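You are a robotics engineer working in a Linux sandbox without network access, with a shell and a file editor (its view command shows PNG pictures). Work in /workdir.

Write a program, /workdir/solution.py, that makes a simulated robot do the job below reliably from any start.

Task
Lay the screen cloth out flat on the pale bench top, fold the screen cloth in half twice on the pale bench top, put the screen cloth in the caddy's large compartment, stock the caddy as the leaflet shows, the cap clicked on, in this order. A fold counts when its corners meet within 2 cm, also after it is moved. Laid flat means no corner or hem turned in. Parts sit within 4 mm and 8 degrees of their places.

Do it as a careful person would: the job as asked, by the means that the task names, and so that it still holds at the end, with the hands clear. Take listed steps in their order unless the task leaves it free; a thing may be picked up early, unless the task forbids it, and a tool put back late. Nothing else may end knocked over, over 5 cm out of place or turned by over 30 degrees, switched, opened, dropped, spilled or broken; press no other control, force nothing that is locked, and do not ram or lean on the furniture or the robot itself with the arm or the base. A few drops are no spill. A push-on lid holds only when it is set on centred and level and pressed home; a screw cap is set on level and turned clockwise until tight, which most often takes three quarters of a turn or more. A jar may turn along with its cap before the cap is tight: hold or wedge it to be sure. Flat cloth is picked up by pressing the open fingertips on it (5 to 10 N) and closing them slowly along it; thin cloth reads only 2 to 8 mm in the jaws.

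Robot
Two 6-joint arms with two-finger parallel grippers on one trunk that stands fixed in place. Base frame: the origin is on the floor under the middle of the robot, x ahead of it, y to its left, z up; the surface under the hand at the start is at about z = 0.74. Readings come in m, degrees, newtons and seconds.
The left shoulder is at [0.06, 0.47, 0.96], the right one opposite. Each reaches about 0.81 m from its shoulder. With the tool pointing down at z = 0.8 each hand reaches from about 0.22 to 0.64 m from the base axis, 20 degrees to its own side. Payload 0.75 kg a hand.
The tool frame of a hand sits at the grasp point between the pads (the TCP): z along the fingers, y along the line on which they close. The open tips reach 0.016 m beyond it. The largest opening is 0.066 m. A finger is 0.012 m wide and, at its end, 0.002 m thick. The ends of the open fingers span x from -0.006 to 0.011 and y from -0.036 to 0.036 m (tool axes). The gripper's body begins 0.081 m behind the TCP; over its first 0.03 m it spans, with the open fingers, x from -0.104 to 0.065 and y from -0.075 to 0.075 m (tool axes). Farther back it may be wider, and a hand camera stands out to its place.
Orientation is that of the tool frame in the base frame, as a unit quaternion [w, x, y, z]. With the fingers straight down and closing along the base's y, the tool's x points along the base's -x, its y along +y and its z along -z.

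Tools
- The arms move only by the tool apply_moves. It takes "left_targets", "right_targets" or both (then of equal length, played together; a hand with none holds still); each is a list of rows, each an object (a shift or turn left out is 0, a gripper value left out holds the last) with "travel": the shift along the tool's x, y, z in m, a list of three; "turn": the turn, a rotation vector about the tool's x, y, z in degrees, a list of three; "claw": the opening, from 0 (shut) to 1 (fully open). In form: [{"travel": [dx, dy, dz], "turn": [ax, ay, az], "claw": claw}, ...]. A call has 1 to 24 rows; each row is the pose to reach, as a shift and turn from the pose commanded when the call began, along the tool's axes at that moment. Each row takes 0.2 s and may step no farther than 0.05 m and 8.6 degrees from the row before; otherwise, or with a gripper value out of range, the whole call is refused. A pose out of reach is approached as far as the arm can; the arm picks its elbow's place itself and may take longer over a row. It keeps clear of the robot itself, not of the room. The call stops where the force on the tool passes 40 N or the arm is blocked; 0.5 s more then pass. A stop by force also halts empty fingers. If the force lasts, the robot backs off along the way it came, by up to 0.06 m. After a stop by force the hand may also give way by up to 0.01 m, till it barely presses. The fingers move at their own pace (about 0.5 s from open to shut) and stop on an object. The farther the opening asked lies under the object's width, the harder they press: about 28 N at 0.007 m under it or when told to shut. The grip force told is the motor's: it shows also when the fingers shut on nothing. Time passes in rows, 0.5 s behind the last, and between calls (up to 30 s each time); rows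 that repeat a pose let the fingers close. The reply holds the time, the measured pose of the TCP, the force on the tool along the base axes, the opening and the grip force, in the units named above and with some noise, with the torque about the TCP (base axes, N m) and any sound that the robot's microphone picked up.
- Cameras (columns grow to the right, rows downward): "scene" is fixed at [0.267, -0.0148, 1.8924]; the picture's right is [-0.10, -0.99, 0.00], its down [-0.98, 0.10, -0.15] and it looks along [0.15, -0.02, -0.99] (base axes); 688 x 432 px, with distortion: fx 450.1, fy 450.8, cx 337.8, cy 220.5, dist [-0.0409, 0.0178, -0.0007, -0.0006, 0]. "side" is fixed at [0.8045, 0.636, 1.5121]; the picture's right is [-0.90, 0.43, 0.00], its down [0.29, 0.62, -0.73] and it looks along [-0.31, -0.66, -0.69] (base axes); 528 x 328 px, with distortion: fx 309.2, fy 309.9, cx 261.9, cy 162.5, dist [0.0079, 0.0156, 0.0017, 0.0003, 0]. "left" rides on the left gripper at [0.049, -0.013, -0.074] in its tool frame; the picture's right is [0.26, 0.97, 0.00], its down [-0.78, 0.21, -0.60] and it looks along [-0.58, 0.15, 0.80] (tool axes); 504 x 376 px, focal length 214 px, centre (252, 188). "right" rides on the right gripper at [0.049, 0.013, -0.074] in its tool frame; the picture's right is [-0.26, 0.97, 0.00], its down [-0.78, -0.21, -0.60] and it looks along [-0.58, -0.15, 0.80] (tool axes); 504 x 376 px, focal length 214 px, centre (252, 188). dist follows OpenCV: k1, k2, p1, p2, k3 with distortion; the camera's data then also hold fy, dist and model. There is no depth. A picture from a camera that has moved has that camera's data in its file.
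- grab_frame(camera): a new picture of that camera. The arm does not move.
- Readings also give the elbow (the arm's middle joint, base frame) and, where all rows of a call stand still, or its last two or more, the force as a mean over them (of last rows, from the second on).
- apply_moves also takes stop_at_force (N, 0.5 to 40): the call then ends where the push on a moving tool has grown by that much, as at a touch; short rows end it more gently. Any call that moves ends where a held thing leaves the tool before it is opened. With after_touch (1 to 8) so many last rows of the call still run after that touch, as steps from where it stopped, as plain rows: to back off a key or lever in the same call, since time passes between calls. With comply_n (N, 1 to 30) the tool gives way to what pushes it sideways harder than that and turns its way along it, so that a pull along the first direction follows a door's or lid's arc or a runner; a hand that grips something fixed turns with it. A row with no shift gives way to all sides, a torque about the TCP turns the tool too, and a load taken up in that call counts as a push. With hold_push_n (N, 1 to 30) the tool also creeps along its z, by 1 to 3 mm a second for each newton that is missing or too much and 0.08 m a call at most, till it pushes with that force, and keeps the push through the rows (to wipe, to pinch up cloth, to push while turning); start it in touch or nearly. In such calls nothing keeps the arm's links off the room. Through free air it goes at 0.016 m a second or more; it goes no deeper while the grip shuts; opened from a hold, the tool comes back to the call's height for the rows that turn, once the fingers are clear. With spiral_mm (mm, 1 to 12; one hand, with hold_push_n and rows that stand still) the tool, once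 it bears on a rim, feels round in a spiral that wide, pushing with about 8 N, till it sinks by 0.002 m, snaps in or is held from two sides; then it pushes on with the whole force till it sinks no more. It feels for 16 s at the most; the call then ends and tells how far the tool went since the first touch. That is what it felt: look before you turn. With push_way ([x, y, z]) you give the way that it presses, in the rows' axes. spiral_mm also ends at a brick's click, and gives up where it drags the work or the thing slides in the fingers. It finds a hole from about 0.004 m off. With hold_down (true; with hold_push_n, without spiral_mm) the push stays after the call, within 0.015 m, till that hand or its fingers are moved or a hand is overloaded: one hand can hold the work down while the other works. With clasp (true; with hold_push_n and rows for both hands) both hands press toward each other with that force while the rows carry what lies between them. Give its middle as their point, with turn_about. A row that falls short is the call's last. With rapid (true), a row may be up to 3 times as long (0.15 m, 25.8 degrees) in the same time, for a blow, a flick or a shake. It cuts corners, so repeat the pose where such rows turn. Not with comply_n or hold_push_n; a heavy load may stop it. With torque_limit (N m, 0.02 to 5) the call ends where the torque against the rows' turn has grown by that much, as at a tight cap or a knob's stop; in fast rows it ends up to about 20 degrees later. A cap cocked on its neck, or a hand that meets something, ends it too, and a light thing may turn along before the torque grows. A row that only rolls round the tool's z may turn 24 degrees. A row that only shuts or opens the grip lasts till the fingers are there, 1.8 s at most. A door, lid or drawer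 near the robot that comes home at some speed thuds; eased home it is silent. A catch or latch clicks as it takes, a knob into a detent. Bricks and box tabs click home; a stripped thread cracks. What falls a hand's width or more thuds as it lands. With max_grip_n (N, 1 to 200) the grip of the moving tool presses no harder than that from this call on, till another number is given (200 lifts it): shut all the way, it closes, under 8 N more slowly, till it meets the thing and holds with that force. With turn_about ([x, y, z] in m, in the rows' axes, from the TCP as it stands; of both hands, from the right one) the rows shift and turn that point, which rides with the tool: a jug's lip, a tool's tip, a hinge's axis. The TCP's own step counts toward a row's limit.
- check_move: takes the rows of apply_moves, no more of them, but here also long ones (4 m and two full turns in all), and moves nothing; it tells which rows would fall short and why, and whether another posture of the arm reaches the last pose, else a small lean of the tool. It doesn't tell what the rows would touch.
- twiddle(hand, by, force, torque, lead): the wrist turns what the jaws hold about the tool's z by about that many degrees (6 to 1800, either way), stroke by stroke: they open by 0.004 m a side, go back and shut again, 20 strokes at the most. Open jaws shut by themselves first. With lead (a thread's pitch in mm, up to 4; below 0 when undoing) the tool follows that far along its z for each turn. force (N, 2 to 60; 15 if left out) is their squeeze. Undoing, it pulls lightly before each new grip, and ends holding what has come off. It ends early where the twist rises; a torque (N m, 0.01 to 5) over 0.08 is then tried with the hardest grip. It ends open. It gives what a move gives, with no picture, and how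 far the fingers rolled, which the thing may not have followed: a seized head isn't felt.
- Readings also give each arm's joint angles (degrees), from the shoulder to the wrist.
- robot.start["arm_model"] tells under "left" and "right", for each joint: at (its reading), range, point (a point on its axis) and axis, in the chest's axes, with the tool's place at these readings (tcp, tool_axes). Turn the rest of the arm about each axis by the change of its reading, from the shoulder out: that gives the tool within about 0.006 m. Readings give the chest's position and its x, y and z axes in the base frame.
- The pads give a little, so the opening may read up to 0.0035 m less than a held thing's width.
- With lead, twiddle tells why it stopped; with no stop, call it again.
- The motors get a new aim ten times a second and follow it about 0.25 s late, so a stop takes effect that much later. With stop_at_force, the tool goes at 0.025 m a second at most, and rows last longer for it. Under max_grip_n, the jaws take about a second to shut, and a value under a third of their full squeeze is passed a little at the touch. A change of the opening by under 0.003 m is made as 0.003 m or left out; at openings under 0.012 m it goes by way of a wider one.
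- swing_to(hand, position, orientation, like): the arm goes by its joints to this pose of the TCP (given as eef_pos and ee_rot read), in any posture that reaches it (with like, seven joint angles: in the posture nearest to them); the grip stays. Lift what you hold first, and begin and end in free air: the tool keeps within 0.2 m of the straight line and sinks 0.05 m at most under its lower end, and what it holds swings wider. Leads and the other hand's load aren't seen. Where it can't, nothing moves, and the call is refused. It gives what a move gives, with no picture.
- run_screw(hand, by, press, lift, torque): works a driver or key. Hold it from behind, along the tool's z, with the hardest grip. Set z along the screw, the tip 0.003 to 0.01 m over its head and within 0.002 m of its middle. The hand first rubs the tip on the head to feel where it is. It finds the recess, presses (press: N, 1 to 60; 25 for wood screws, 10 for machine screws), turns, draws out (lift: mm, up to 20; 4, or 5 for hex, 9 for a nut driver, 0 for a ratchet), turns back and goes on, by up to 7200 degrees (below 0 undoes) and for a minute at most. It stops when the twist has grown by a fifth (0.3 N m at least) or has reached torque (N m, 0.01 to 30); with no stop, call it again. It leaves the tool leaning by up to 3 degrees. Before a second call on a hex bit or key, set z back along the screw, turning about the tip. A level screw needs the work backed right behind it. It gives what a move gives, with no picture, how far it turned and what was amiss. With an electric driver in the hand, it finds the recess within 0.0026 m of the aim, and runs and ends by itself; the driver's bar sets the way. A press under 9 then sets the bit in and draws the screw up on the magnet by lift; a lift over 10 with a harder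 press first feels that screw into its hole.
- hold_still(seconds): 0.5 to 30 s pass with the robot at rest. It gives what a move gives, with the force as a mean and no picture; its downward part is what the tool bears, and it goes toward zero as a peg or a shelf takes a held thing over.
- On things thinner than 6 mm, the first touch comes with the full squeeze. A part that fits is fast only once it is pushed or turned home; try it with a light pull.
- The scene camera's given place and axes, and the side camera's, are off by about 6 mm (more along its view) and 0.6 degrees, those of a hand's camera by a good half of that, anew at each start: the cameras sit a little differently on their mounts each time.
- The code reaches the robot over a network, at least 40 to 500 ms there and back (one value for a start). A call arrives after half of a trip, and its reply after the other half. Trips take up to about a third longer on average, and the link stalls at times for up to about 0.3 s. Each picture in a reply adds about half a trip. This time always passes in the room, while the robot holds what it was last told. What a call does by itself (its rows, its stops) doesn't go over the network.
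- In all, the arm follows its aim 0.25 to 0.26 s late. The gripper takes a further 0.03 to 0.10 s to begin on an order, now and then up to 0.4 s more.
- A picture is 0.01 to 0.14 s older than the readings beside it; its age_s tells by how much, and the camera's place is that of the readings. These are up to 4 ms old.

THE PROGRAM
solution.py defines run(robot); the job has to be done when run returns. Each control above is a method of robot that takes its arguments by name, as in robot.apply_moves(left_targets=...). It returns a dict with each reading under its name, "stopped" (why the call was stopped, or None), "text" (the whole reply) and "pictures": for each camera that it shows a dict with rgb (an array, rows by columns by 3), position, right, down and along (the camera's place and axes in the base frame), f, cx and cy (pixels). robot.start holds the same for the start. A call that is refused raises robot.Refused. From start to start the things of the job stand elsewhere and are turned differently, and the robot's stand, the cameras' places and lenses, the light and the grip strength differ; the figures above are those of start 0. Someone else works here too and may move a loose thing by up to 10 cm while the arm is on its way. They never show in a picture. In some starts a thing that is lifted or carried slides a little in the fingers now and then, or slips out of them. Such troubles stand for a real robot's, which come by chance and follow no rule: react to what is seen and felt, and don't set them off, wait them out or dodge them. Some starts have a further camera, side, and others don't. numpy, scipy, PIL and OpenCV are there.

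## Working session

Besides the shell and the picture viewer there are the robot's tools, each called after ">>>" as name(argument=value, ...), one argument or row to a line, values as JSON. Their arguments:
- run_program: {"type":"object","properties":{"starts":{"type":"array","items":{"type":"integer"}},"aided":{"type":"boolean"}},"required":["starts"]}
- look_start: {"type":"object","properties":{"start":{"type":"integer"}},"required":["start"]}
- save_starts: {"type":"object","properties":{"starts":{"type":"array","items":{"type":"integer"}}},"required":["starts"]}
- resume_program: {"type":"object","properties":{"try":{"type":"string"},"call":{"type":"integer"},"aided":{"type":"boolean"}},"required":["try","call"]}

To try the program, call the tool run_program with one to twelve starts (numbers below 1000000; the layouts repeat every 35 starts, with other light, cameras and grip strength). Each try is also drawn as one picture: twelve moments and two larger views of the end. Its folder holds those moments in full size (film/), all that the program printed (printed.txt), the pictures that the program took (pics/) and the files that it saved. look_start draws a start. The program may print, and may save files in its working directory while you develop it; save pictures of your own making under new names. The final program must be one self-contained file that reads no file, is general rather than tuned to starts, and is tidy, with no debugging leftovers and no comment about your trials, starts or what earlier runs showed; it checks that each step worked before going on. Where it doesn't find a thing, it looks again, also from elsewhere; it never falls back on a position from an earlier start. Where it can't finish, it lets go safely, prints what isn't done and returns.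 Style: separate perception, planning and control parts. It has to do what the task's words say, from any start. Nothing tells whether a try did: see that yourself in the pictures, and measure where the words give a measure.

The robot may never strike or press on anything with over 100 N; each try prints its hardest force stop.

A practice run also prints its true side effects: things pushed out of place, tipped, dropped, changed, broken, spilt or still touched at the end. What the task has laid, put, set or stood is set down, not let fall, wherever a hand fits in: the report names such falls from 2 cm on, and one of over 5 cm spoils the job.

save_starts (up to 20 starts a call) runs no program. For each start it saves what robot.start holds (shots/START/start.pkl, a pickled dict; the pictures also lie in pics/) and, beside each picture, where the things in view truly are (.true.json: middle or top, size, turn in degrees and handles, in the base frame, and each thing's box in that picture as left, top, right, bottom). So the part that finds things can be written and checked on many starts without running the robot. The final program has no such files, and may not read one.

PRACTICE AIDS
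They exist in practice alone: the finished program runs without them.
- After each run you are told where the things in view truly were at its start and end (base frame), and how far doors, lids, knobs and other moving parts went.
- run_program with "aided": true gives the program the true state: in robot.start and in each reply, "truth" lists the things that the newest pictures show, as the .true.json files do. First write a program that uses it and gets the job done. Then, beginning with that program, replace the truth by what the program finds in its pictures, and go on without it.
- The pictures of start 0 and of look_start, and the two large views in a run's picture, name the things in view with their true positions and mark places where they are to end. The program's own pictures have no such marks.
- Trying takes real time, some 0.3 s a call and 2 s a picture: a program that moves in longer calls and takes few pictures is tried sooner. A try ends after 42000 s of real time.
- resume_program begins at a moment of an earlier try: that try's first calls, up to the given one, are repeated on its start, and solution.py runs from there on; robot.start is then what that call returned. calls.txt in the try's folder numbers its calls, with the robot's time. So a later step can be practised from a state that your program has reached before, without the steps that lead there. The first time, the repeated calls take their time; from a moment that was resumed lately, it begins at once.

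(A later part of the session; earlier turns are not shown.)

```bash
cd /workdir; cat > /tmp/e1.py <<'EOF'
import sys; sys.path.insert(0,'/workdir/dev')
from ed import *
rep('24_bench.py','(radius + wider) * circle, BENCH_Z + height)','(radius + wider) * circle, BENCH_Z + height + caddy.top - CADDY.top)')
cut('src/24_bench.py','def fit_sockets(','class Bench','''def fit_sockets(view, caddy, part, empty):
    """The caddy moved to where the empty sockets' rims shine, one of them best; and how clearly that one shows.
    Where several rims are in view, their spacing also tells how far below the camera they are."""
    shade, middle = np.log(blur(view.rgb.mean(2), 0.6) + 4), rim_points(caddy, part).mean(0)
    slope = (middle - view.pose.place)[:2] / (middle - view.pose.place)[2]

    def moved(x, y, rise=0.0, turn=0.0):
        place = middle[:2] + [x, y] + rise * slope + rot_z(turn)[:2, :2] @ (caddy.middle - middle[:2])
        return replace(caddy, middle=place, top=caddy.top + rise, yaw=caddy.yaw + turn)

    def shine(box, which):
        hole, inner, outer, beside = (sample(shade, view.project(rim_points(box, which, wider)))
                                      for wider in (-0.0022, -0.0008, 0.0008, 0.0022))
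        steps = (inner - hole).clip(-0.1, 0.3) + (outer - beside).clip(-0.1, 0.3)
        return (steps * rim_in_view(view, box, which)).mean()

    all_shine = lambda x: sum(shine(moved(*x), which) for which in [part, *empty])
    fit = max(itertools.product(np.arange(-0.015, 0.0151, 0.0015), repeat=2), key=all_shine)
    fit = climb(lambda x: shine(moved(*x), part), fit, [0.001, 0.001])
    if sum(rim_in_view(view, moved(*fit), which).mean() > 0.6 for which in empty) > 1:
        rises = np.arange(-0.006, 0.0061, 0.002) + CADDY.top - caddy.top
        fit = climb(all_shine, max(([*fit, rise, turn] for rise in rises for turn in (-1, 0, 1)), key=all_shine), [0.0005, 0.0005, 0.001, 0.5])
    return moved(*fit), shine(moved(*fit), part)


''')
rep('24_bench.py','else part][0]), BENCH_Z + LINING)','else part][0]), BENCH_Z + LINING + self.caddy.top - CADDY.top)')
EOF
python3 /tmp/e1.py; cd dev; python3 build.py dbg.py; cat > a33.py <<'EOF'
import pickle
from lib import *
from kd import unpack,PN
R={}; top={}; line={}
for D in sorted(pickle.load(open('/tmp/sock.pkl','rb')),key=lambda D:(D['tag'].split('@')[0],int(D['tag'].split('@')[1]))):
    run=D['tag'].split('@')[0]; view=unpack(D['view']); P=PN[D['part']]; c0=replace(CADDY,middle=D['c0'][0],yaw=D['c0'][1]); empty=[PN[k] for k in D['empty']]
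    c,sh=fit_sockets(view,replace(c0,top=top.get(run,CADDY.top)),P,empty); top[run]=c.top
    rel=[1000*rot_z(-D['yaw'])@(rim_points(k,P).mean(0)-D['s']-D['ep']) for k in (c0,c)]
    if D['tilt']<=1: R.setdefault(P.name,[]).append(rel)
    line.setdefault(run,[]).append('%s %.1f(%.1f)'%(P.name[:2],1000*(c.top-CADDY.top),1000*D['ep'][2]))
for k,v in line.items(): print(k,*v[:8])
np.set_printoptions(precision=1,suppress=True)
for k,v in R.items():
    v=np.array(v); print(k,len(v))
    for j in range(2): print('   mean',v[:,j].mean(0),'sd',v[:,j].std(0))
EOF
time python3 a33.py
```

```text
034_start18 sc 0.0(0.5) du 0.0(-0.7) sw 0.0(-1.8) ai 0.0(-1.2)
034_start2 sc -0.1(-0.4) du -0.1(0.6) sw -0.1(0.2) ai -0.1(-0.5) ai -0.1(-1.3) ai -0.1(-1.0)
034_start23 sc -1.8(-1.2) sw -0.5(-1.4) ai -0.5(-1.4)
034_start26 sc -2.7(-1.7) ai -1.3(-2.0)
034_start32 sc 0.0(1.8) sc -0.7(1.1) du -0.7(1.2) ai -0.7(-0.2)
034_start8 du 2.5(1.4) ai 2.5(0.5)
036_start14 sc -1.8(-1.0) du -1.8(-1.0) sw -1.8(-2.2) sw -1.8(-1.3) ai -1.8(-3.3) ai -1.8(-3.5) ai -1.8(-2.9) ai -1.8(-2.2)
036_start22 sc -3.2(-1.3) sw -2.2(-2.5) sw -2.1(-2.9) sw -2.6(-2.3) ai -2.6(-3.1)
036_start23 sc -1.6(-1.0) sw -0.6(-1.4) sw -0.8(-1.6) sw -1.0(-1.5) ai -1.0(-2.0)
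036_start26 sc -2.5(-1.2) sw -1.1(-2.1) ai -1.1(-2.6)
036_start27 sc 0.1(-0.3) du 0.1(0.5) sw 0.1(-1.2) sw 0.1(-0.4) ai 0.1(-1.2)
036_start29 sc -2.9(-1.6) sc -3.0(-1.7) du -3.0(-1.4) sw -3.0(-1.3) sw -3.0(-1.9) ai -3.0(-2.1)
036_start32 sc 0.0(0.4) du 0.0(1.5) sw 2.2(1.0) ai 2.2(-0.4) ai 2.2(-0.0)
036_start8 sc 0.7(1.7) du 0.7(1.4) sw 0.7(0.6) ai 0.7(1.0)
054_start10 sc -1.8(-0.6)
054_start14 sc -1.6(-1.2) sc -1.6(-1.2) du -1.6(-1.3)
054_start24 sc -0.7(-0.5) du -0.7(-0.8) du -0.7(-0.7) du -0.7(0.2)
054_start4 sc -1.8(-1.6)
054_start7 sc -2.9(-1.7)
055_start0 sc 1.0(0.1) du 1.0(1.3)
055_start11 sc -0.6(0.3) du -0.6(-0.2) sw -0.6(-0.6) ai -0.6(-0.8) ai -0.6(-0.6) ai -0.6(-1.2) ai -0.6(-1.1) ai -0.6(-1.1)
055_start15 sc -3.5(-3.1) du -3.5(-3.2) sw -3.5(-3.2) ai -3.5(-5.1)
055_start16 sc -1.3(-0.3)
055_start18 sc -2.6(-1.6) sc -2.9(-2.0) sc -2.6(-1.9)
055_start2 sc -0.5(0.3) du -0.5(0.5) sw -0.5(0.2)
055_start20 sc -1.3(-0.3) du -1.3(-0.8) du -1.3(0.0) du -1.3(0.1) sw -1.5(-1.7) ai -1.5(-2.9)
055_start9 sc -2.9(-2.6) du -2.9(-2.9) du -2.9(-2.1) du -2.9(-2.5) du -2.9(-2.0) du -2.9(-2.6) sw -2.9(-3.7)
dusting brush 17
   mean [-2.   0.2  0.4] sd [1.2 1.  1.4]
   mean [-1.  -0.1 -0.7] sd [1.1 0.7 0.8]
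swab tube 22
   mean [-0.7 -0.1  1.4] sd [1.2 0.5 1.2]
   mean [-0.3  0.1  0.3] sd [0.6 0.5 0.8]
air bulb 23
   mean [-2.1  0.2  1.5] sd [1.5 0.8 1.4]
   mean [-1.7  0.4  0.9] sd [1.1 0.9 0.8]
screen cleaner 28
   mean [-0.2  0.   0.8] sd [0.8 0.6 1.2]
   mean [-0.  -0.2 -0.7] sd [0.6 0.5 0.6]
real	3m16.158s
user	3m16.171s
sys	0m0.092s
```

```bash
cd /workdir; cat > /tmp/e1.py <<'EOF'
import sys; sys.path.insert(0,'/workdir/dev')
from ed import *
rep('52_part_skills.py','NUDGES = [(-0.7, 0), (-3, 0), (-1, 2), (-1, -2), (1.8, 0)]      # mm away from the shoulder and across, to find a hole',
'''NUDGES = [(-0.7, 0), (-3, 0), (-1, 2), (-1, -2), (1.8, 0),      # mm away from the shoulder and across, to find a hole
          (1, 3), (1, -3), (-4, 3), (-4, -3)]''')
cut('src/52_part_skills.py','    def sink(','    def put_on_bottle(','''    def gets_down(self, rim, depth):
        """Lower the part's foot so far below a rim; False if the hand lags behind."""
        self.go_to(self.pose_for(rim - UP * depth), speed=0.03)
        log('sunk', depth, mm(self.foot - rim), self.arm.force, true_part(self.rig, self.part))  #D
        return self.foot[2] < rim[2] - depth + min(depth / 2, 0.006)

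    def sink(self, find_hole, depths):
        """Lower the part's foot into a hole by stages, trying round about if it bears on the rim."""
        for nudge in NUDGES:
            hole = find_hole()
            aim = hole + rot_z(heading(hole - SHOULDER[self.side])) @ at_height(nudge, 0) / 1000
            aim += at_height(0.0015 * self.arm.goal.axes[:, 2], 0)       # seen aslant, the foot seems too far ahead
            self.go_to(self.pose_for(aim + UP * 0.015))
            self.inspect()
            self.rig.ease_down(self.side, self.pose_for(aim + UP * 0.003))
            log('above', mm(self.foot - hole), true_part(self.rig, self.part))  #D
            if all(self.gets_down(aim, depth) for depth in depths):
                return
            self.go_to(self.pose_for(aim + UP * 0.022))
        raise Mishap(f"the {self.part.name} does not go in")

    def seat(self):
        """Stand the part in its socket."""
        self.lift()
        self.sink(self.find_socket, (0.009, 0.015, SOCKETS[self.part][1] - LINING + 0.001))
        self.let_go()

''')
rep('52_part_skills.py','self.sink(self.find_collar)','self.sink(self.find_collar, [0.009])')
EOF
python3 /tmp/e1.py; grep -n "def at_height" -A4 src/10_geometry.py; cd dev; cat sum5.py; python3 sum5.py 55 | cut -c1-330
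```

```text
66:def at_height(points, z):
67-    places = np.asarray(points, float)[..., :2]
68-    return np.concatenate([places, np.full_like(places[..., :1], z)], -1)
69-
70-
# compact flatten history: sum5.py RUN [maxitems]
import sys,glob,re
mx=int(sys.argv[2]) if len(sys.argv)>2 else 45
for d in sorted(glob.glob('/workdir/runs/%s_start*'%sys.argv[1]),key=lambda s:int(s.split('start')[1])):
    out=[]; act=''
    for l in open(d+'/log.txt'):
        m=re.match(r'\[(\d+) t(\d+)\] (.*)',l)
        if not m: continue
        r=m[3]
        if r.startswith('DID'):
            w=r.split(); act+={'shallow':'S','deep':'D','strip':'1','pull':'p','slide':'sl'}.get(w[1],w[1])+(w[2][0] if w[1] in('shallow','deep') else '')
        elif r.startswith('MISHAP'): act+='X'
        elif r.startswith('no pull'): act+='(np)'
        elif (k:=re.match(r'f(\d+) area ([\d.]+) .*miss \[(.*)\] *(FLAT)?',r)):
            a=float(k[2]); out.append('%s:%s%.0f%s%s'%(k[1],act,100*a,'/%.0f'%max(map(float,k[3].split(','))) if a>0.9 else '','F' if k[4] else '')); act=''
            if len(out)==1: out[0]='t'+m[2]+' '+out[0]
        elif r.startswith('STEP'): out.append('DONE t'+m[2]); break
    print(d.split('start')[1],'|',' '.join(out[:mx]))
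```

```bash
cd /workdir/dev; python3 sum5.py 055 | cut -c1-420; echo;  python3 sum5.py 054 | cut -c1-420
```

```text
0 | t248 0:29 1:143 2:147 3:St86 4:Da76 5:p96/4 6:Dt75 7:p96/3 8:p97/4F 9:p98/5F 10:p100/4F 11:100/4F DONE t654
2 | t196 0:26 1:138 2:Sa55 3:X56 4:X56 5:X57 6:Sa43 7:St89 8:p90/8 9:p96/8F 10:p96/8F 11:k96/6F 12:96/6F DONE t597
5 | t182 0:18 1:X18 2:X20 3:X20 4:132 5:139 6:X40 7:X40 8:Sa44 9:St78 10:X84 11:X87 12:X68 13:X90 14:Dt74 15:p92/14 16:p96/16 17:p98/16 18:k98/12 19:Da81 20:p90 21:p89 22:p89 23:p88 24:p92/6 25:p88
8 | t238 0:22 1:139 2:Sa52 3:St83 4:Da73 5:p75 6:p96/9 7:p96/10 8:p98/10 9:k98/6F 10:98/6F DONE t601
9 | t180 0:29 1:X29 2:X29 3:X30 4:131 5:Sa40 6:St89 7:p94/4F 8:p94/4F 9:p96/3F 10:p97/5F 11:sl96/6F 12:96/6F DONE t545
11 | t170 0:18 1:129 2:X30 3:X30 4:X31 5:133 6:Sa42 7:Sa58 8:Dt76 9:p96/11 10:p97/11 11:p99/10 12:k98/9 13:k98/7F 14:98/7F DONE t598
13 | t138 0:29 1:X29 2:Sa47 3:X49 4:X49 5:X51 6:149 7:129 8:145 9:Sa55 10:St85 11:Da73 12:p90 13:p90/19 14:p96/16 15:p98/19 16:k96/18 17:k95/14 18:Dt81 19:p90 20:p91/23 21:p92/31 22:p92/21 23:p93/24 24:p94/23 25:sl96/25 26:k96/16 27:k96/17
15 | t175 0:25 1:135 2:St56 3:Sa92/12 4:Dt77 5:p97/7F 6:p97/8F 7:p99/8F 8:k98/7F 9:98/8F DONE t446
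16 | t289 0:29 1:129 2:Sa35 3:St72 4:Sa85 5:Dt72 6:p90 7:p89 8:p91/13 9:p96/6 10:p94/6 11:p97/5 12:Da74 13:p95/3 14:p96/4 15:p98/3F 16:98/3F DONE t868
18 | t275 0:28 1:140 2:Sa50 3:St87 4:Da73 5:p84 6:p95/8 7:p97/8F 8:p98/19 9:sl96/10 10:k96/5 11:Dt78 12:p92/8 13:p97/6F 14:97/7F DONE t760
20 | t173 0:25 1:St96/12 2:Da77 3:p96/6 4:p97/5F 5:p97/6F 6:p98/6F 7:98/5F DONE t373
24 | t202 0:27 1:St66 2:Sa70 3:St81 4:Da61 5:p74 6:p76 7:p77 8:p77 9:p85 10:p84 11:Dt71 12:p86 13:p88 14:p90/10 15:p89 16:p91/9 17:p91/8 18:Da71 19:p70 20:p72 21:p77 22:p82 23:p80 24:p82

1 | t251 0:X22 1:X22 2:X22 3:X22 4:141 5:X42 6:139 7:142 8:X42 9:136 10:135 11:X35 12:141 13:St40 14:Sa62 15:St84
3 | t170 0:26 1:133 2:Sa53 3:X55 4:X55 5:X20 6:129 7:Sa49 8:St42 9:St90 10:Da74 11:p86 12:p95/9 13:p100/10 14:k99/6F DONE t733
4 | t238 0:17 1:X18 2:136 3:Sa45 4:X45 5:St72 6:Sa78 7:Dt76 8:p92/3 9:p99/2F DONE t611
7 | t176 0:24 1:X25 2:142 3:Sa48 4:St82 5:Dt75 6:p89 7:p97/8 8:k96/5 9:Da76 10:p93/3 11:p97/5 12:Flip79 13:Dt74 14:p94/6 15:p97/6F 16:p99/6F DONE t710
10 | t198 0:23 1:X24 2:X24 3:X25 4:135 5:Sa44 6:St95/9 7:Da79 8:p97/9 9:k97/6 10:Flip84 11:Dt73 12:p73 13:p83 14:p85 15:p98/5F 16:p100/6F DONE t770
14 | t201 0:32 1:St66 2:X68 3:Sa83 4:Dt73 5:p91/8 6:Sa85 7:Dt77 8:p93/9 9:p95/10 10:p98/8 11:k98/5F DONE t642
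17 | t209 0:30 1:Sa72 2:X76 3:X75 4:X78 5:Dt66 6:p89 7:p95/14 8:p97/14 9:p98/18 10:p98/24 11:k98/18 12:Dt78 13:p92/11 14:p96/12 15:p98/11 16:k98/10 17:k98/10 18:Flip79 19:Da72 20:p84 21:p99/8F 22:k99/8F 23:k98/5F DONE t929
19 | t170 0:29 1:St83 2:Sa95/9 3:p98/7F 4:p99/8F 5:sl99/5F 6:sl98/4F 7:Dt77 8:p92/3 9:p93/6 10:p97/5 11:p100/5F 12:sl98/5F 13:sl98/5 14:Da80 15:p92/8 16:p91/5 17:p94/4 18:Flip78 19:Dt77 20:p93/4 21:Dt77 22:p93/6 23:p99/4F DONE t929
22 | t182 0:20 1:131 2:Sa41 3:St43 4:Sa48 5:St88 6:Da75 7:p77 8:p94/5 9:p96/4 10:p98/8F 11:sl99/8F 12:k99/5F DONE t656
24 | t204 0:27 1:St68 2:Sa49 3:X49 4:St94/8 5:p95/8F 6:p98/9 7:p100/7F 8:k100/5F DONE t532
29 | t317 0:30 1:131 2:Sa42 3:St77 4:Da70 5:p85 6:p86 7:p92/18 8:p94/18 9:p98/17 10:k97/17 11:Dt75 12:p95/16 13:p96/15 14:p98/15 15:k98/14 16:k97/13
33 | t172 0:28 1:140 2:Sa47 3:St96/6 4:Da71 5:p91/7 6:p97/8 7:k97/6 8:Flip79 9:Dt77 10:p96/4 11:p96/5 12:p98/5 13:Da77 14:p84 15:p88 16:p96/7 17:k96/6 18:Flip84 19:Dt74 20:p96/4 21:p97/4 22:p97/3
```

```bash
cd /workdir/runs; cat > ../dev/a34.py <<'EOF'
import sys,glob,re
for d in sorted(sum([glob.glob('/workdir/runs/%s_start*'%r) for r in sys.argv[1:]],[])):
    L=open(d+'/log.txt').read().split('\n'); area=''
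    for i,l in enumerate(L):
        if k:=re.search(r'\] (f\d+) area ([\d.]+)',l): area=k[1]+' '+k[2]
        if 'STEP lay' in l: break
        if 'MISHAP' in l and ('cloth' in l):
            p=[x for x in L[max(i-4,0):i] if 'pinched' in x]
            print(d[14:].replace('start',''),area,re.sub(r'.*MISHAP ','',l)[:22],'|',re.sub(r"np.float64|[(){}',]|eft|ight",'',re.sub(r'.*pinched ','',p[-1])) if p else L[i-1][:120],'| '+L[i-1].split('] ',1)[1] if 'hold' in L[i-1] else '')
EOF
python3 ../dev/a34.py 054 055 | sed -E 's/([0-9]{2,})\.[0-9]/\1/g' | cut -c1-220
```

```text
054_1 f0 0.222 the fingers have not c | l: [499 222] 27 12 0.0 [1.4 -1.7 1.4] 5 0 
054_1 f1 0.219 the fingers have not c | l: [504 219] 33 12 0.0 [3.3 1.6 1.3] 9 1 
054_1 f2 0.221 the fingers have not c | l: [510 213] 41 12 0.0 [3.3 -3.4 1.2] 9 2 
054_1 f4 0.406 the fingers have not c | l: [477 144] -60 0.0 0.0 [0.5 -2.5 1.1] 7 0 
054_1 f7 0.418 the fingers have not c | l: [460 165] -91 0.0 0.0 [0.4 -0.1 2.1] 7 0 
054_1 f10 0.349 the fingers have not c | l: [634 280] 35 8.0 0.0008 [4.2 1.1 1.7] 8 0 r: [483 76] -115 -40 0.0 [5.3 8.4 3.3] 5 0 
054_10 f0 0.228 the fingers have not c | l: [447 125] 5 0.0 0.002 [0.8 -1.4 1.5] 9 0 | hold [0.0003]
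054_10 f1 0.237 the fingers have not c | l: [449 129] -3 0.0 0.0 [-0.4 -2.4 1.7] 8 0 
054_10 f2 0.240 the fingers have not c | l: [449 130] -2 0.0 0.0 [3.6 1.8 1.5] 7 1 
054_14 f1 0.659 the fingers have not c | l: [449 1.0] -76 8.0 0.0 [-2.1 -2.9 2.2] 5 0 r: [537 -195] -61 0.0 0.0024 [3.1 0.2 -0.0] 10 0 
054_17 f1 0.720 the fingers have not c | l: [323 -154] -44 40 0.0 [9.0 -10 1.6] 6 0 r: [574 -152] 16 6.0 0.0028 [4.5 -2.1 0.5] 8 0 
054_17 f2 0.765 the fingers have not c | l: [395 43] 79 0.0 0.0 [-2.9 -2.1 0.1] 10 1 r: [355 -168] 79 0.0 0.0022 [1.3 0.4 0.6] 10 0 
054_17 f3 0.748 the fingers have not c | l: [402 28] 62 0.0 0.0012 [5.3 -2.9 -0.1] 7 2 r: [356 -163] 92 0.0 0.004 [0.6 0.5 0.5] 11 0 | hold [0.0006, 0.0019]
054_24 f2 0.488 the fingers have not c | l: [343 -133] -48 36 0.0 [9.4 -8.2 2.0] 6 0 r: [493 -317] -48 0.0 0.0065 [1.4 0.8 1.6] 10 0 
054_3 f2 0.533 the fingers have not c | l: [588 66] -9 36 0.0019 [7.8 -6.0 3.0] 4 0 r: [418 -66] 6 0.0 0.0 [0.3 0.8 1.3] 6 0 
054_3 f3 0.546 the fingers have not c | l: [599 63] -187 -40 0.0021 [12 -9.9 3.0] 10 0 r: [410 -88] 23 0.0 0.0 [-1.9 5.0 1.5] 8 1 
054_3 f4 0.551 the cloth is not in th | l: [610 60] -25 40 0.0078 [11 -9.7 3.0] 9 0 r: [410 -84] 35 0.0 0.0084 [1.5 -0.0 1.8] 9 2 
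054_4 f0 0.172 the fingers have not c | r: [490 0.9] 59 14 0.0 [6.7 5.8 1.2] 8 0 
054_4 f3 0.447 the fingers have not c | l: [534 164] 40 0.0 0.0091 [-0.1 1.6 -2.4] 13 0 r: [365 3.6] 40 0.0 0.0 [7.4 -4.2 1.7] 7 0 
054_7 f0 0.243 the fingers have not c | l: [552 157] -81 0.0 0.0011 [2.3 -1.8 2.4] 11 0 | hold [0.0006]
055_11 f1 0.290 the fingers have not c | l: [417 87] 1 0.0 0.001 [4.2 3.9 4.3] 10 0 | hold [0.0]
055_11 f2 0.298 the fingers have not c | l: [420 79] 2 0.0 0.0002 [2.3 2.2 4.5] 5 0 
055_11 f3 0.299 the fingers have not c | l: [548 257] 50 0.0 0.0 [3.4 0.3 3.4] 7 1 r: [402 83] 65 18 0.0036 [4.9 11 0.3] 9 0 
055_13 f0 0.291 the fingers have not c | l: [528 45] 90 -18 0.0 [2.2 -10 1.6] 8 0 
055_13 f2 0.466 the fingers have not c | r: [350 -188] 95 0.0 0.0 [-1.0 -0.9 0.7] 8 0 
055_13 f3 0.493 the fingers have not c | r: [351 -188] 98 0.0 0.001 [-1.7 1.1 0.7] 6 1 | hold [0.0005]
055_13 f4 0.493 the fingers have not c | r: [361 -187] 100 0.0 0.0007 [-3.0 -0.6 0.5] 10 0 
055_2 f2 0.553 the fingers have not c | l: [530 129] -13 0.0 0.0 [0.3 -4.0 0.8] 9 0 
055_2 f3 0.559 the fingers have not c | l: [532 126] -10 0.0 0.0 [4.3 2.1 0.6] 9 1 
055_2 f4 0.561 the fingers have not c | r: [545 -218] -1 0.0 0.0006 [1.3 0.9 0.5] 6 0 
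055_5 f0 0.183 the fingers have not c | l: [469 211] -74 0.0 0.0 [1.3 -1.5 1.4] 4 0 
055_5 f1 0.185 the fingers have not c | l: [483 213] -71 0.0 0.001 [1.9 0.3 1.6] 4 1 | hold [0.0]
055_5 f2 0.196 the fingers have not c | l: [479 213] -81 0.0 0.0 [1.7 1.5 1.3] 9 0 
055_5 f5 0.386 the fingers have not c | l: [562 268] 67 0.0 0.0027 [2.7 1.3 1.9] 7 0 r: [479 70] 67 40 0.0 [6.4 10 1.4] 3 0 
055_5 f6 0.396 the fingers have not c | l: [562 275] 65 0.0 0.0027 [3.1 2.0 1.0] 9 0 r: [460 55] 65 22 0.0007 [3.3 11 0.9] 8 1 
055_5 f9 0.775 the fingers have not c | l: [532 43] -16 28 0.0 [10 -4.3 0.7] 5 0 r: [281 49] -16 0.0 0.001 [1.4 2.0 1.8] 6 0 
055_5 f10 0.835 a hand met something o | [255 t578] pairs [(1.2, [227, -177], [265, 77]), (3.0, [546, 65], [265, 77]), (5.1, [546, 65], [455. 
055_5 f11 0.871 the fingers have not c | l: [537 41] -18 28 0.001 [14 -5.4 0.7] 8 1 r: [275 55] -3 0.0 0.0027 [2.0 1.9 1.8] 8 0 | hold [0.0007, 0.0024]
055_5 f12 0.675 a hand met something o | [286 t639] hems [(2.8, [303, -50]), (11, [501, -76]), (26, [425, 24]), (30, [350, -194])] best 3.0 
055_9 f0 0.287 the fingers have not c | l: [434 237] -43 0.0 0.0049 [2.4 0.5 2.5] 6 0 | hold [0.0]
055_9 f1 0.288 the fingers have not c | l: [429 230] -32 0.0 0.0004 [2.9 2.5 2.5] 9 0 
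055_9 f2 0.294 the fingers have not c | l: [426 225] -29 0.0 0.009 [4.1 2.2 3.1] 11 1 | hold [0.0]
```

```bash
cd /workdir/runs; cat > ../dev/a35.py <<'EOF'
import sys,glob,re,numpy as np,collections
S=collections.defaultdict(list)
for d in sorted(sum([glob.glob('/workdir/runs/%s_start*'%r) for r in sys.argv[1:]],[])):
    L=open(d+'/log.txt').read().split('\n'); kind=''
    for i,l in enumerate(L):
        if '] hems' in l: kind='deep'
        if '] pairs' in l: kind='two'
        if '] strip' in l: kind='one'
        if 'STEP lay' in l: kind='F'
        if 'pinched' in l:
            P=eval(l.split('pinched ')[1]); h=eval(L[i+1].split('hold ')[1]) if '] hold' in L[i+1] else None
            for k,(s,p) in enumerate(P.items()):
                ok=p[3]>=0.0009 and (h is None or h[k]>=0.0009)
                S[kind,'tilt%d'%(0 if abs(p[2])<15 else 15 if abs(p[2])<28 else 28),'retry' if p[6] else 'first'].append(ok); S[s,].append(ok)
for k in sorted(S): print(k,sum(S[k]),'/',len(S[k]))
EOF
python3 ../dev/a35.py 054 055; cd ../dev; python3 z.py 3 '055_start2/c*_f[234].pkl' '055_start13/c*_f[23].pkl' '054_start1/c*_f[047].pkl' '055_start9/c*_f0.pkl'
```

```text
('F', 'tilt0', 'first') 53 / 53
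('F', 'tilt15', 'first') 1 / 1
('deep', 'tilt0', 'first') 87 / 87
('deep', 'tilt0', 'retry') 0 / 2
('deep', 'tilt15', 'first') 7 / 7
('deep', 'tilt28', 'first') 2 / 2
('left',) 157 / 183
('one', 'tilt0', 'first') 18 / 34
('one', 'tilt0', 'retry') 10 / 18
('one', 'tilt15', 'first') 2 / 3
('one', 'tilt15', 'retry') 1 / 1
('one', 'tilt28', 'first') 2 / 2
('right',) 159 / 173
('two', 'tilt0', 'first') 101 / 105
('two', 'tilt0', 'retry') 7 / 9
('two', 'tilt15', 'first') 12 / 12
('two', 'tilt15', 'retry') 1 / 2
('two', 'tilt28', 'first') 11 / 16
('two', 'tilt28', 'retry') 1 / 2
```

View /workdir/view/a.png

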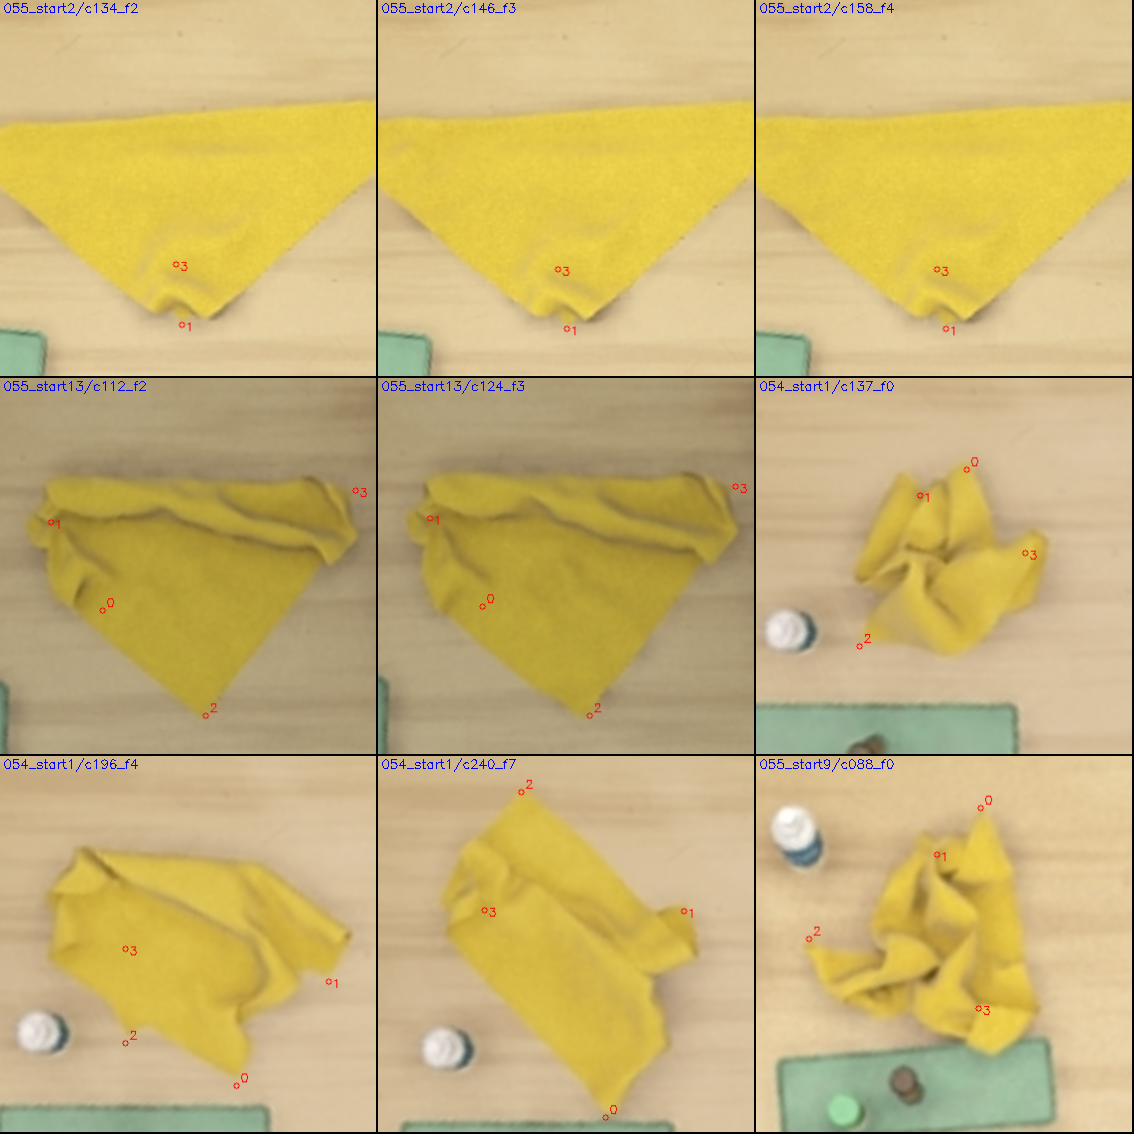

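```bash
cd /workdir/dev; python3 - <<'EOF'
from ed import *
rep('33_plan_cloth.py','spot = tip_spot(cloth, tip, heading(cloth.outward(tip)) + 90, 90, 0.025 + 0.006 * min(tries, 3))','spot = tip_spot(cloth, tip, heading(cloth.outward(tip)), 60, 0.025 + 0.006 * min(tries, 3))')
EOF
python3 z.py 5 '055_start24/c*_f3.pkl' '055_start24/c*_f4.pkl' '055_start24/c*_f1[07].pkl' '055_start24/c*_f24.pkl' '055_start13/c*_f1[057].pkl' '055_start13/c*_f2[07].pkl' '055_start5/c*_f1[89].pkl' '055_start5/c*_f2[245].pkl'; python3 -c "
from PIL import Image
i=Image.open('/workdir/view/a.png'); i.resize((i.width*4//5,i.height*4//5),Image.LANCZOS).save('/workdir/view/a.png')"
```

```text
(no output)
```

View /workdir/view/a.png

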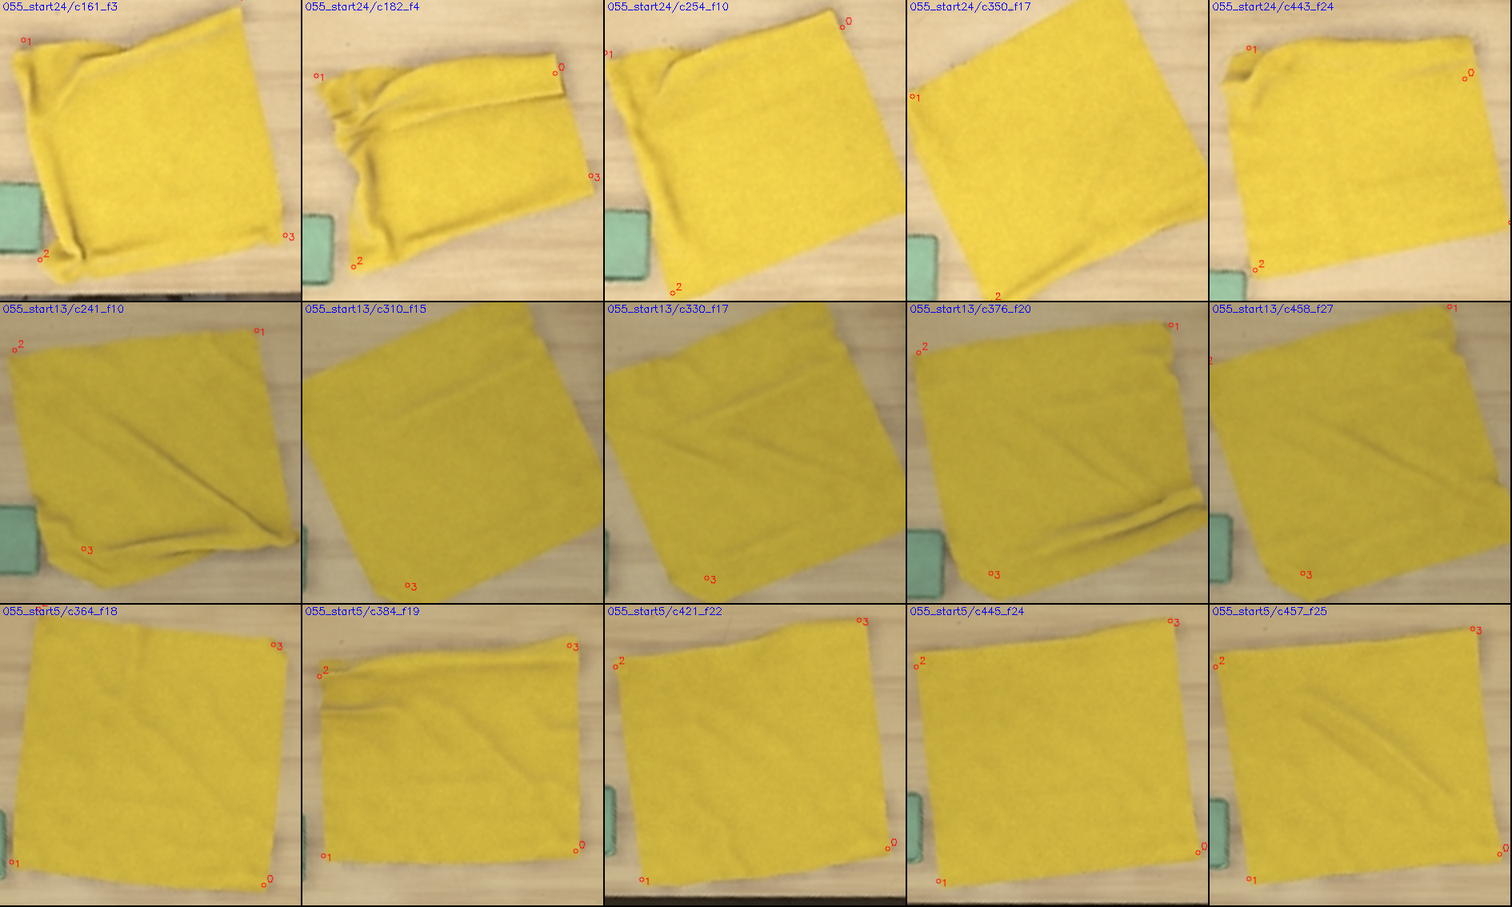

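```bash
cd /workdir; ls -d runs/*_start6 runs/*_start21 runs/*_start41 runs/*_start56 2>/dev/null; ls shots/6/pics shots/21/pics; cat > dev/a36.py <<'EOF'
import json,glob,pickle,numpy as np
from PIL import Image
ims=[]
for s in (6,21):
    for cam in ('scene','side','left'):
        f=glob.glob('/workdir/shots/%d/pics/*%s.png'%(s,cam))
        if not f: continue
        T=json.load(open(f[0].replace('.png','.true.json'))); T=T if isinstance(T,list) else T.get('things',T); im=Image.open(f[0])
        c=[t for t in T if t['name']=='screen cloth']
        if cam=='scene': print(s,[(t['name'],t['centre'],t.get('tilt')) for t in T if t['name'] in('screen cloth','pump cap','air bulb','screen cleaner','swab tube')])
        if c and cam!='left':
            b=c[0].get('box'); m=[(b[0]+b[2])//2,(b[1]+b[3])//2]; im=im.crop((m[0]-70,m[1]-60,m[0]+70,m[1]+60)).resize((438,376),Image.LANCZOS)
        ims.append((s,im))
W=Image.new('RGB',(1520,752)); x={6:0,21:0}
for s,im in ims: W.paste(im,(x[s],376*(s==21))); x[s]+=im.width
W.save('/workdir/view/a.png')
EOF
python3 dev/a36.py
```

```text
runs/030_start21
runs/030_start6
runs/031_start21
runs/031_start6
runs/037_start6
runs/051_start21
runs/051_start6
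shots/21/pics:
000_left.json
000_left.png
000_left.true.json
000_right.json
000_right.png
000_right.true.json
000_scene.json
000_scene.png
000_scene.true.json
000_side.json
000_side.png
000_side.true.json

shots/6/pics:
000_left.json
000_left.png
000_left.true.json
000_right.json
000_right.png
000_right.true.json
000_scene.json
000_scene.png
000_scene.true.json
000_side.json
000_side.png
000_side.true.json
6 [('screen cloth', [0.532, 0.207, 0.76], None), ('screen cleaner', [0.271, 0.382, 0.799], 0), ('swab tube', [0.45, 0.365, 0.785], 0), ('air bulb', [0.325, 0.134, 0.801], 0)]
21 [('screen cloth', [0.585, 0.149, 0.774], None), ('screen cleaner', [0.466, 0.236, 0.799], 0), ('swab tube', [0.408, 0.392, 0.785], 0), ('air bulb', [0.559, 0.123, 0.801], 0), ('pump cap', [0.535, -0.017, 0.755], 0)]
```

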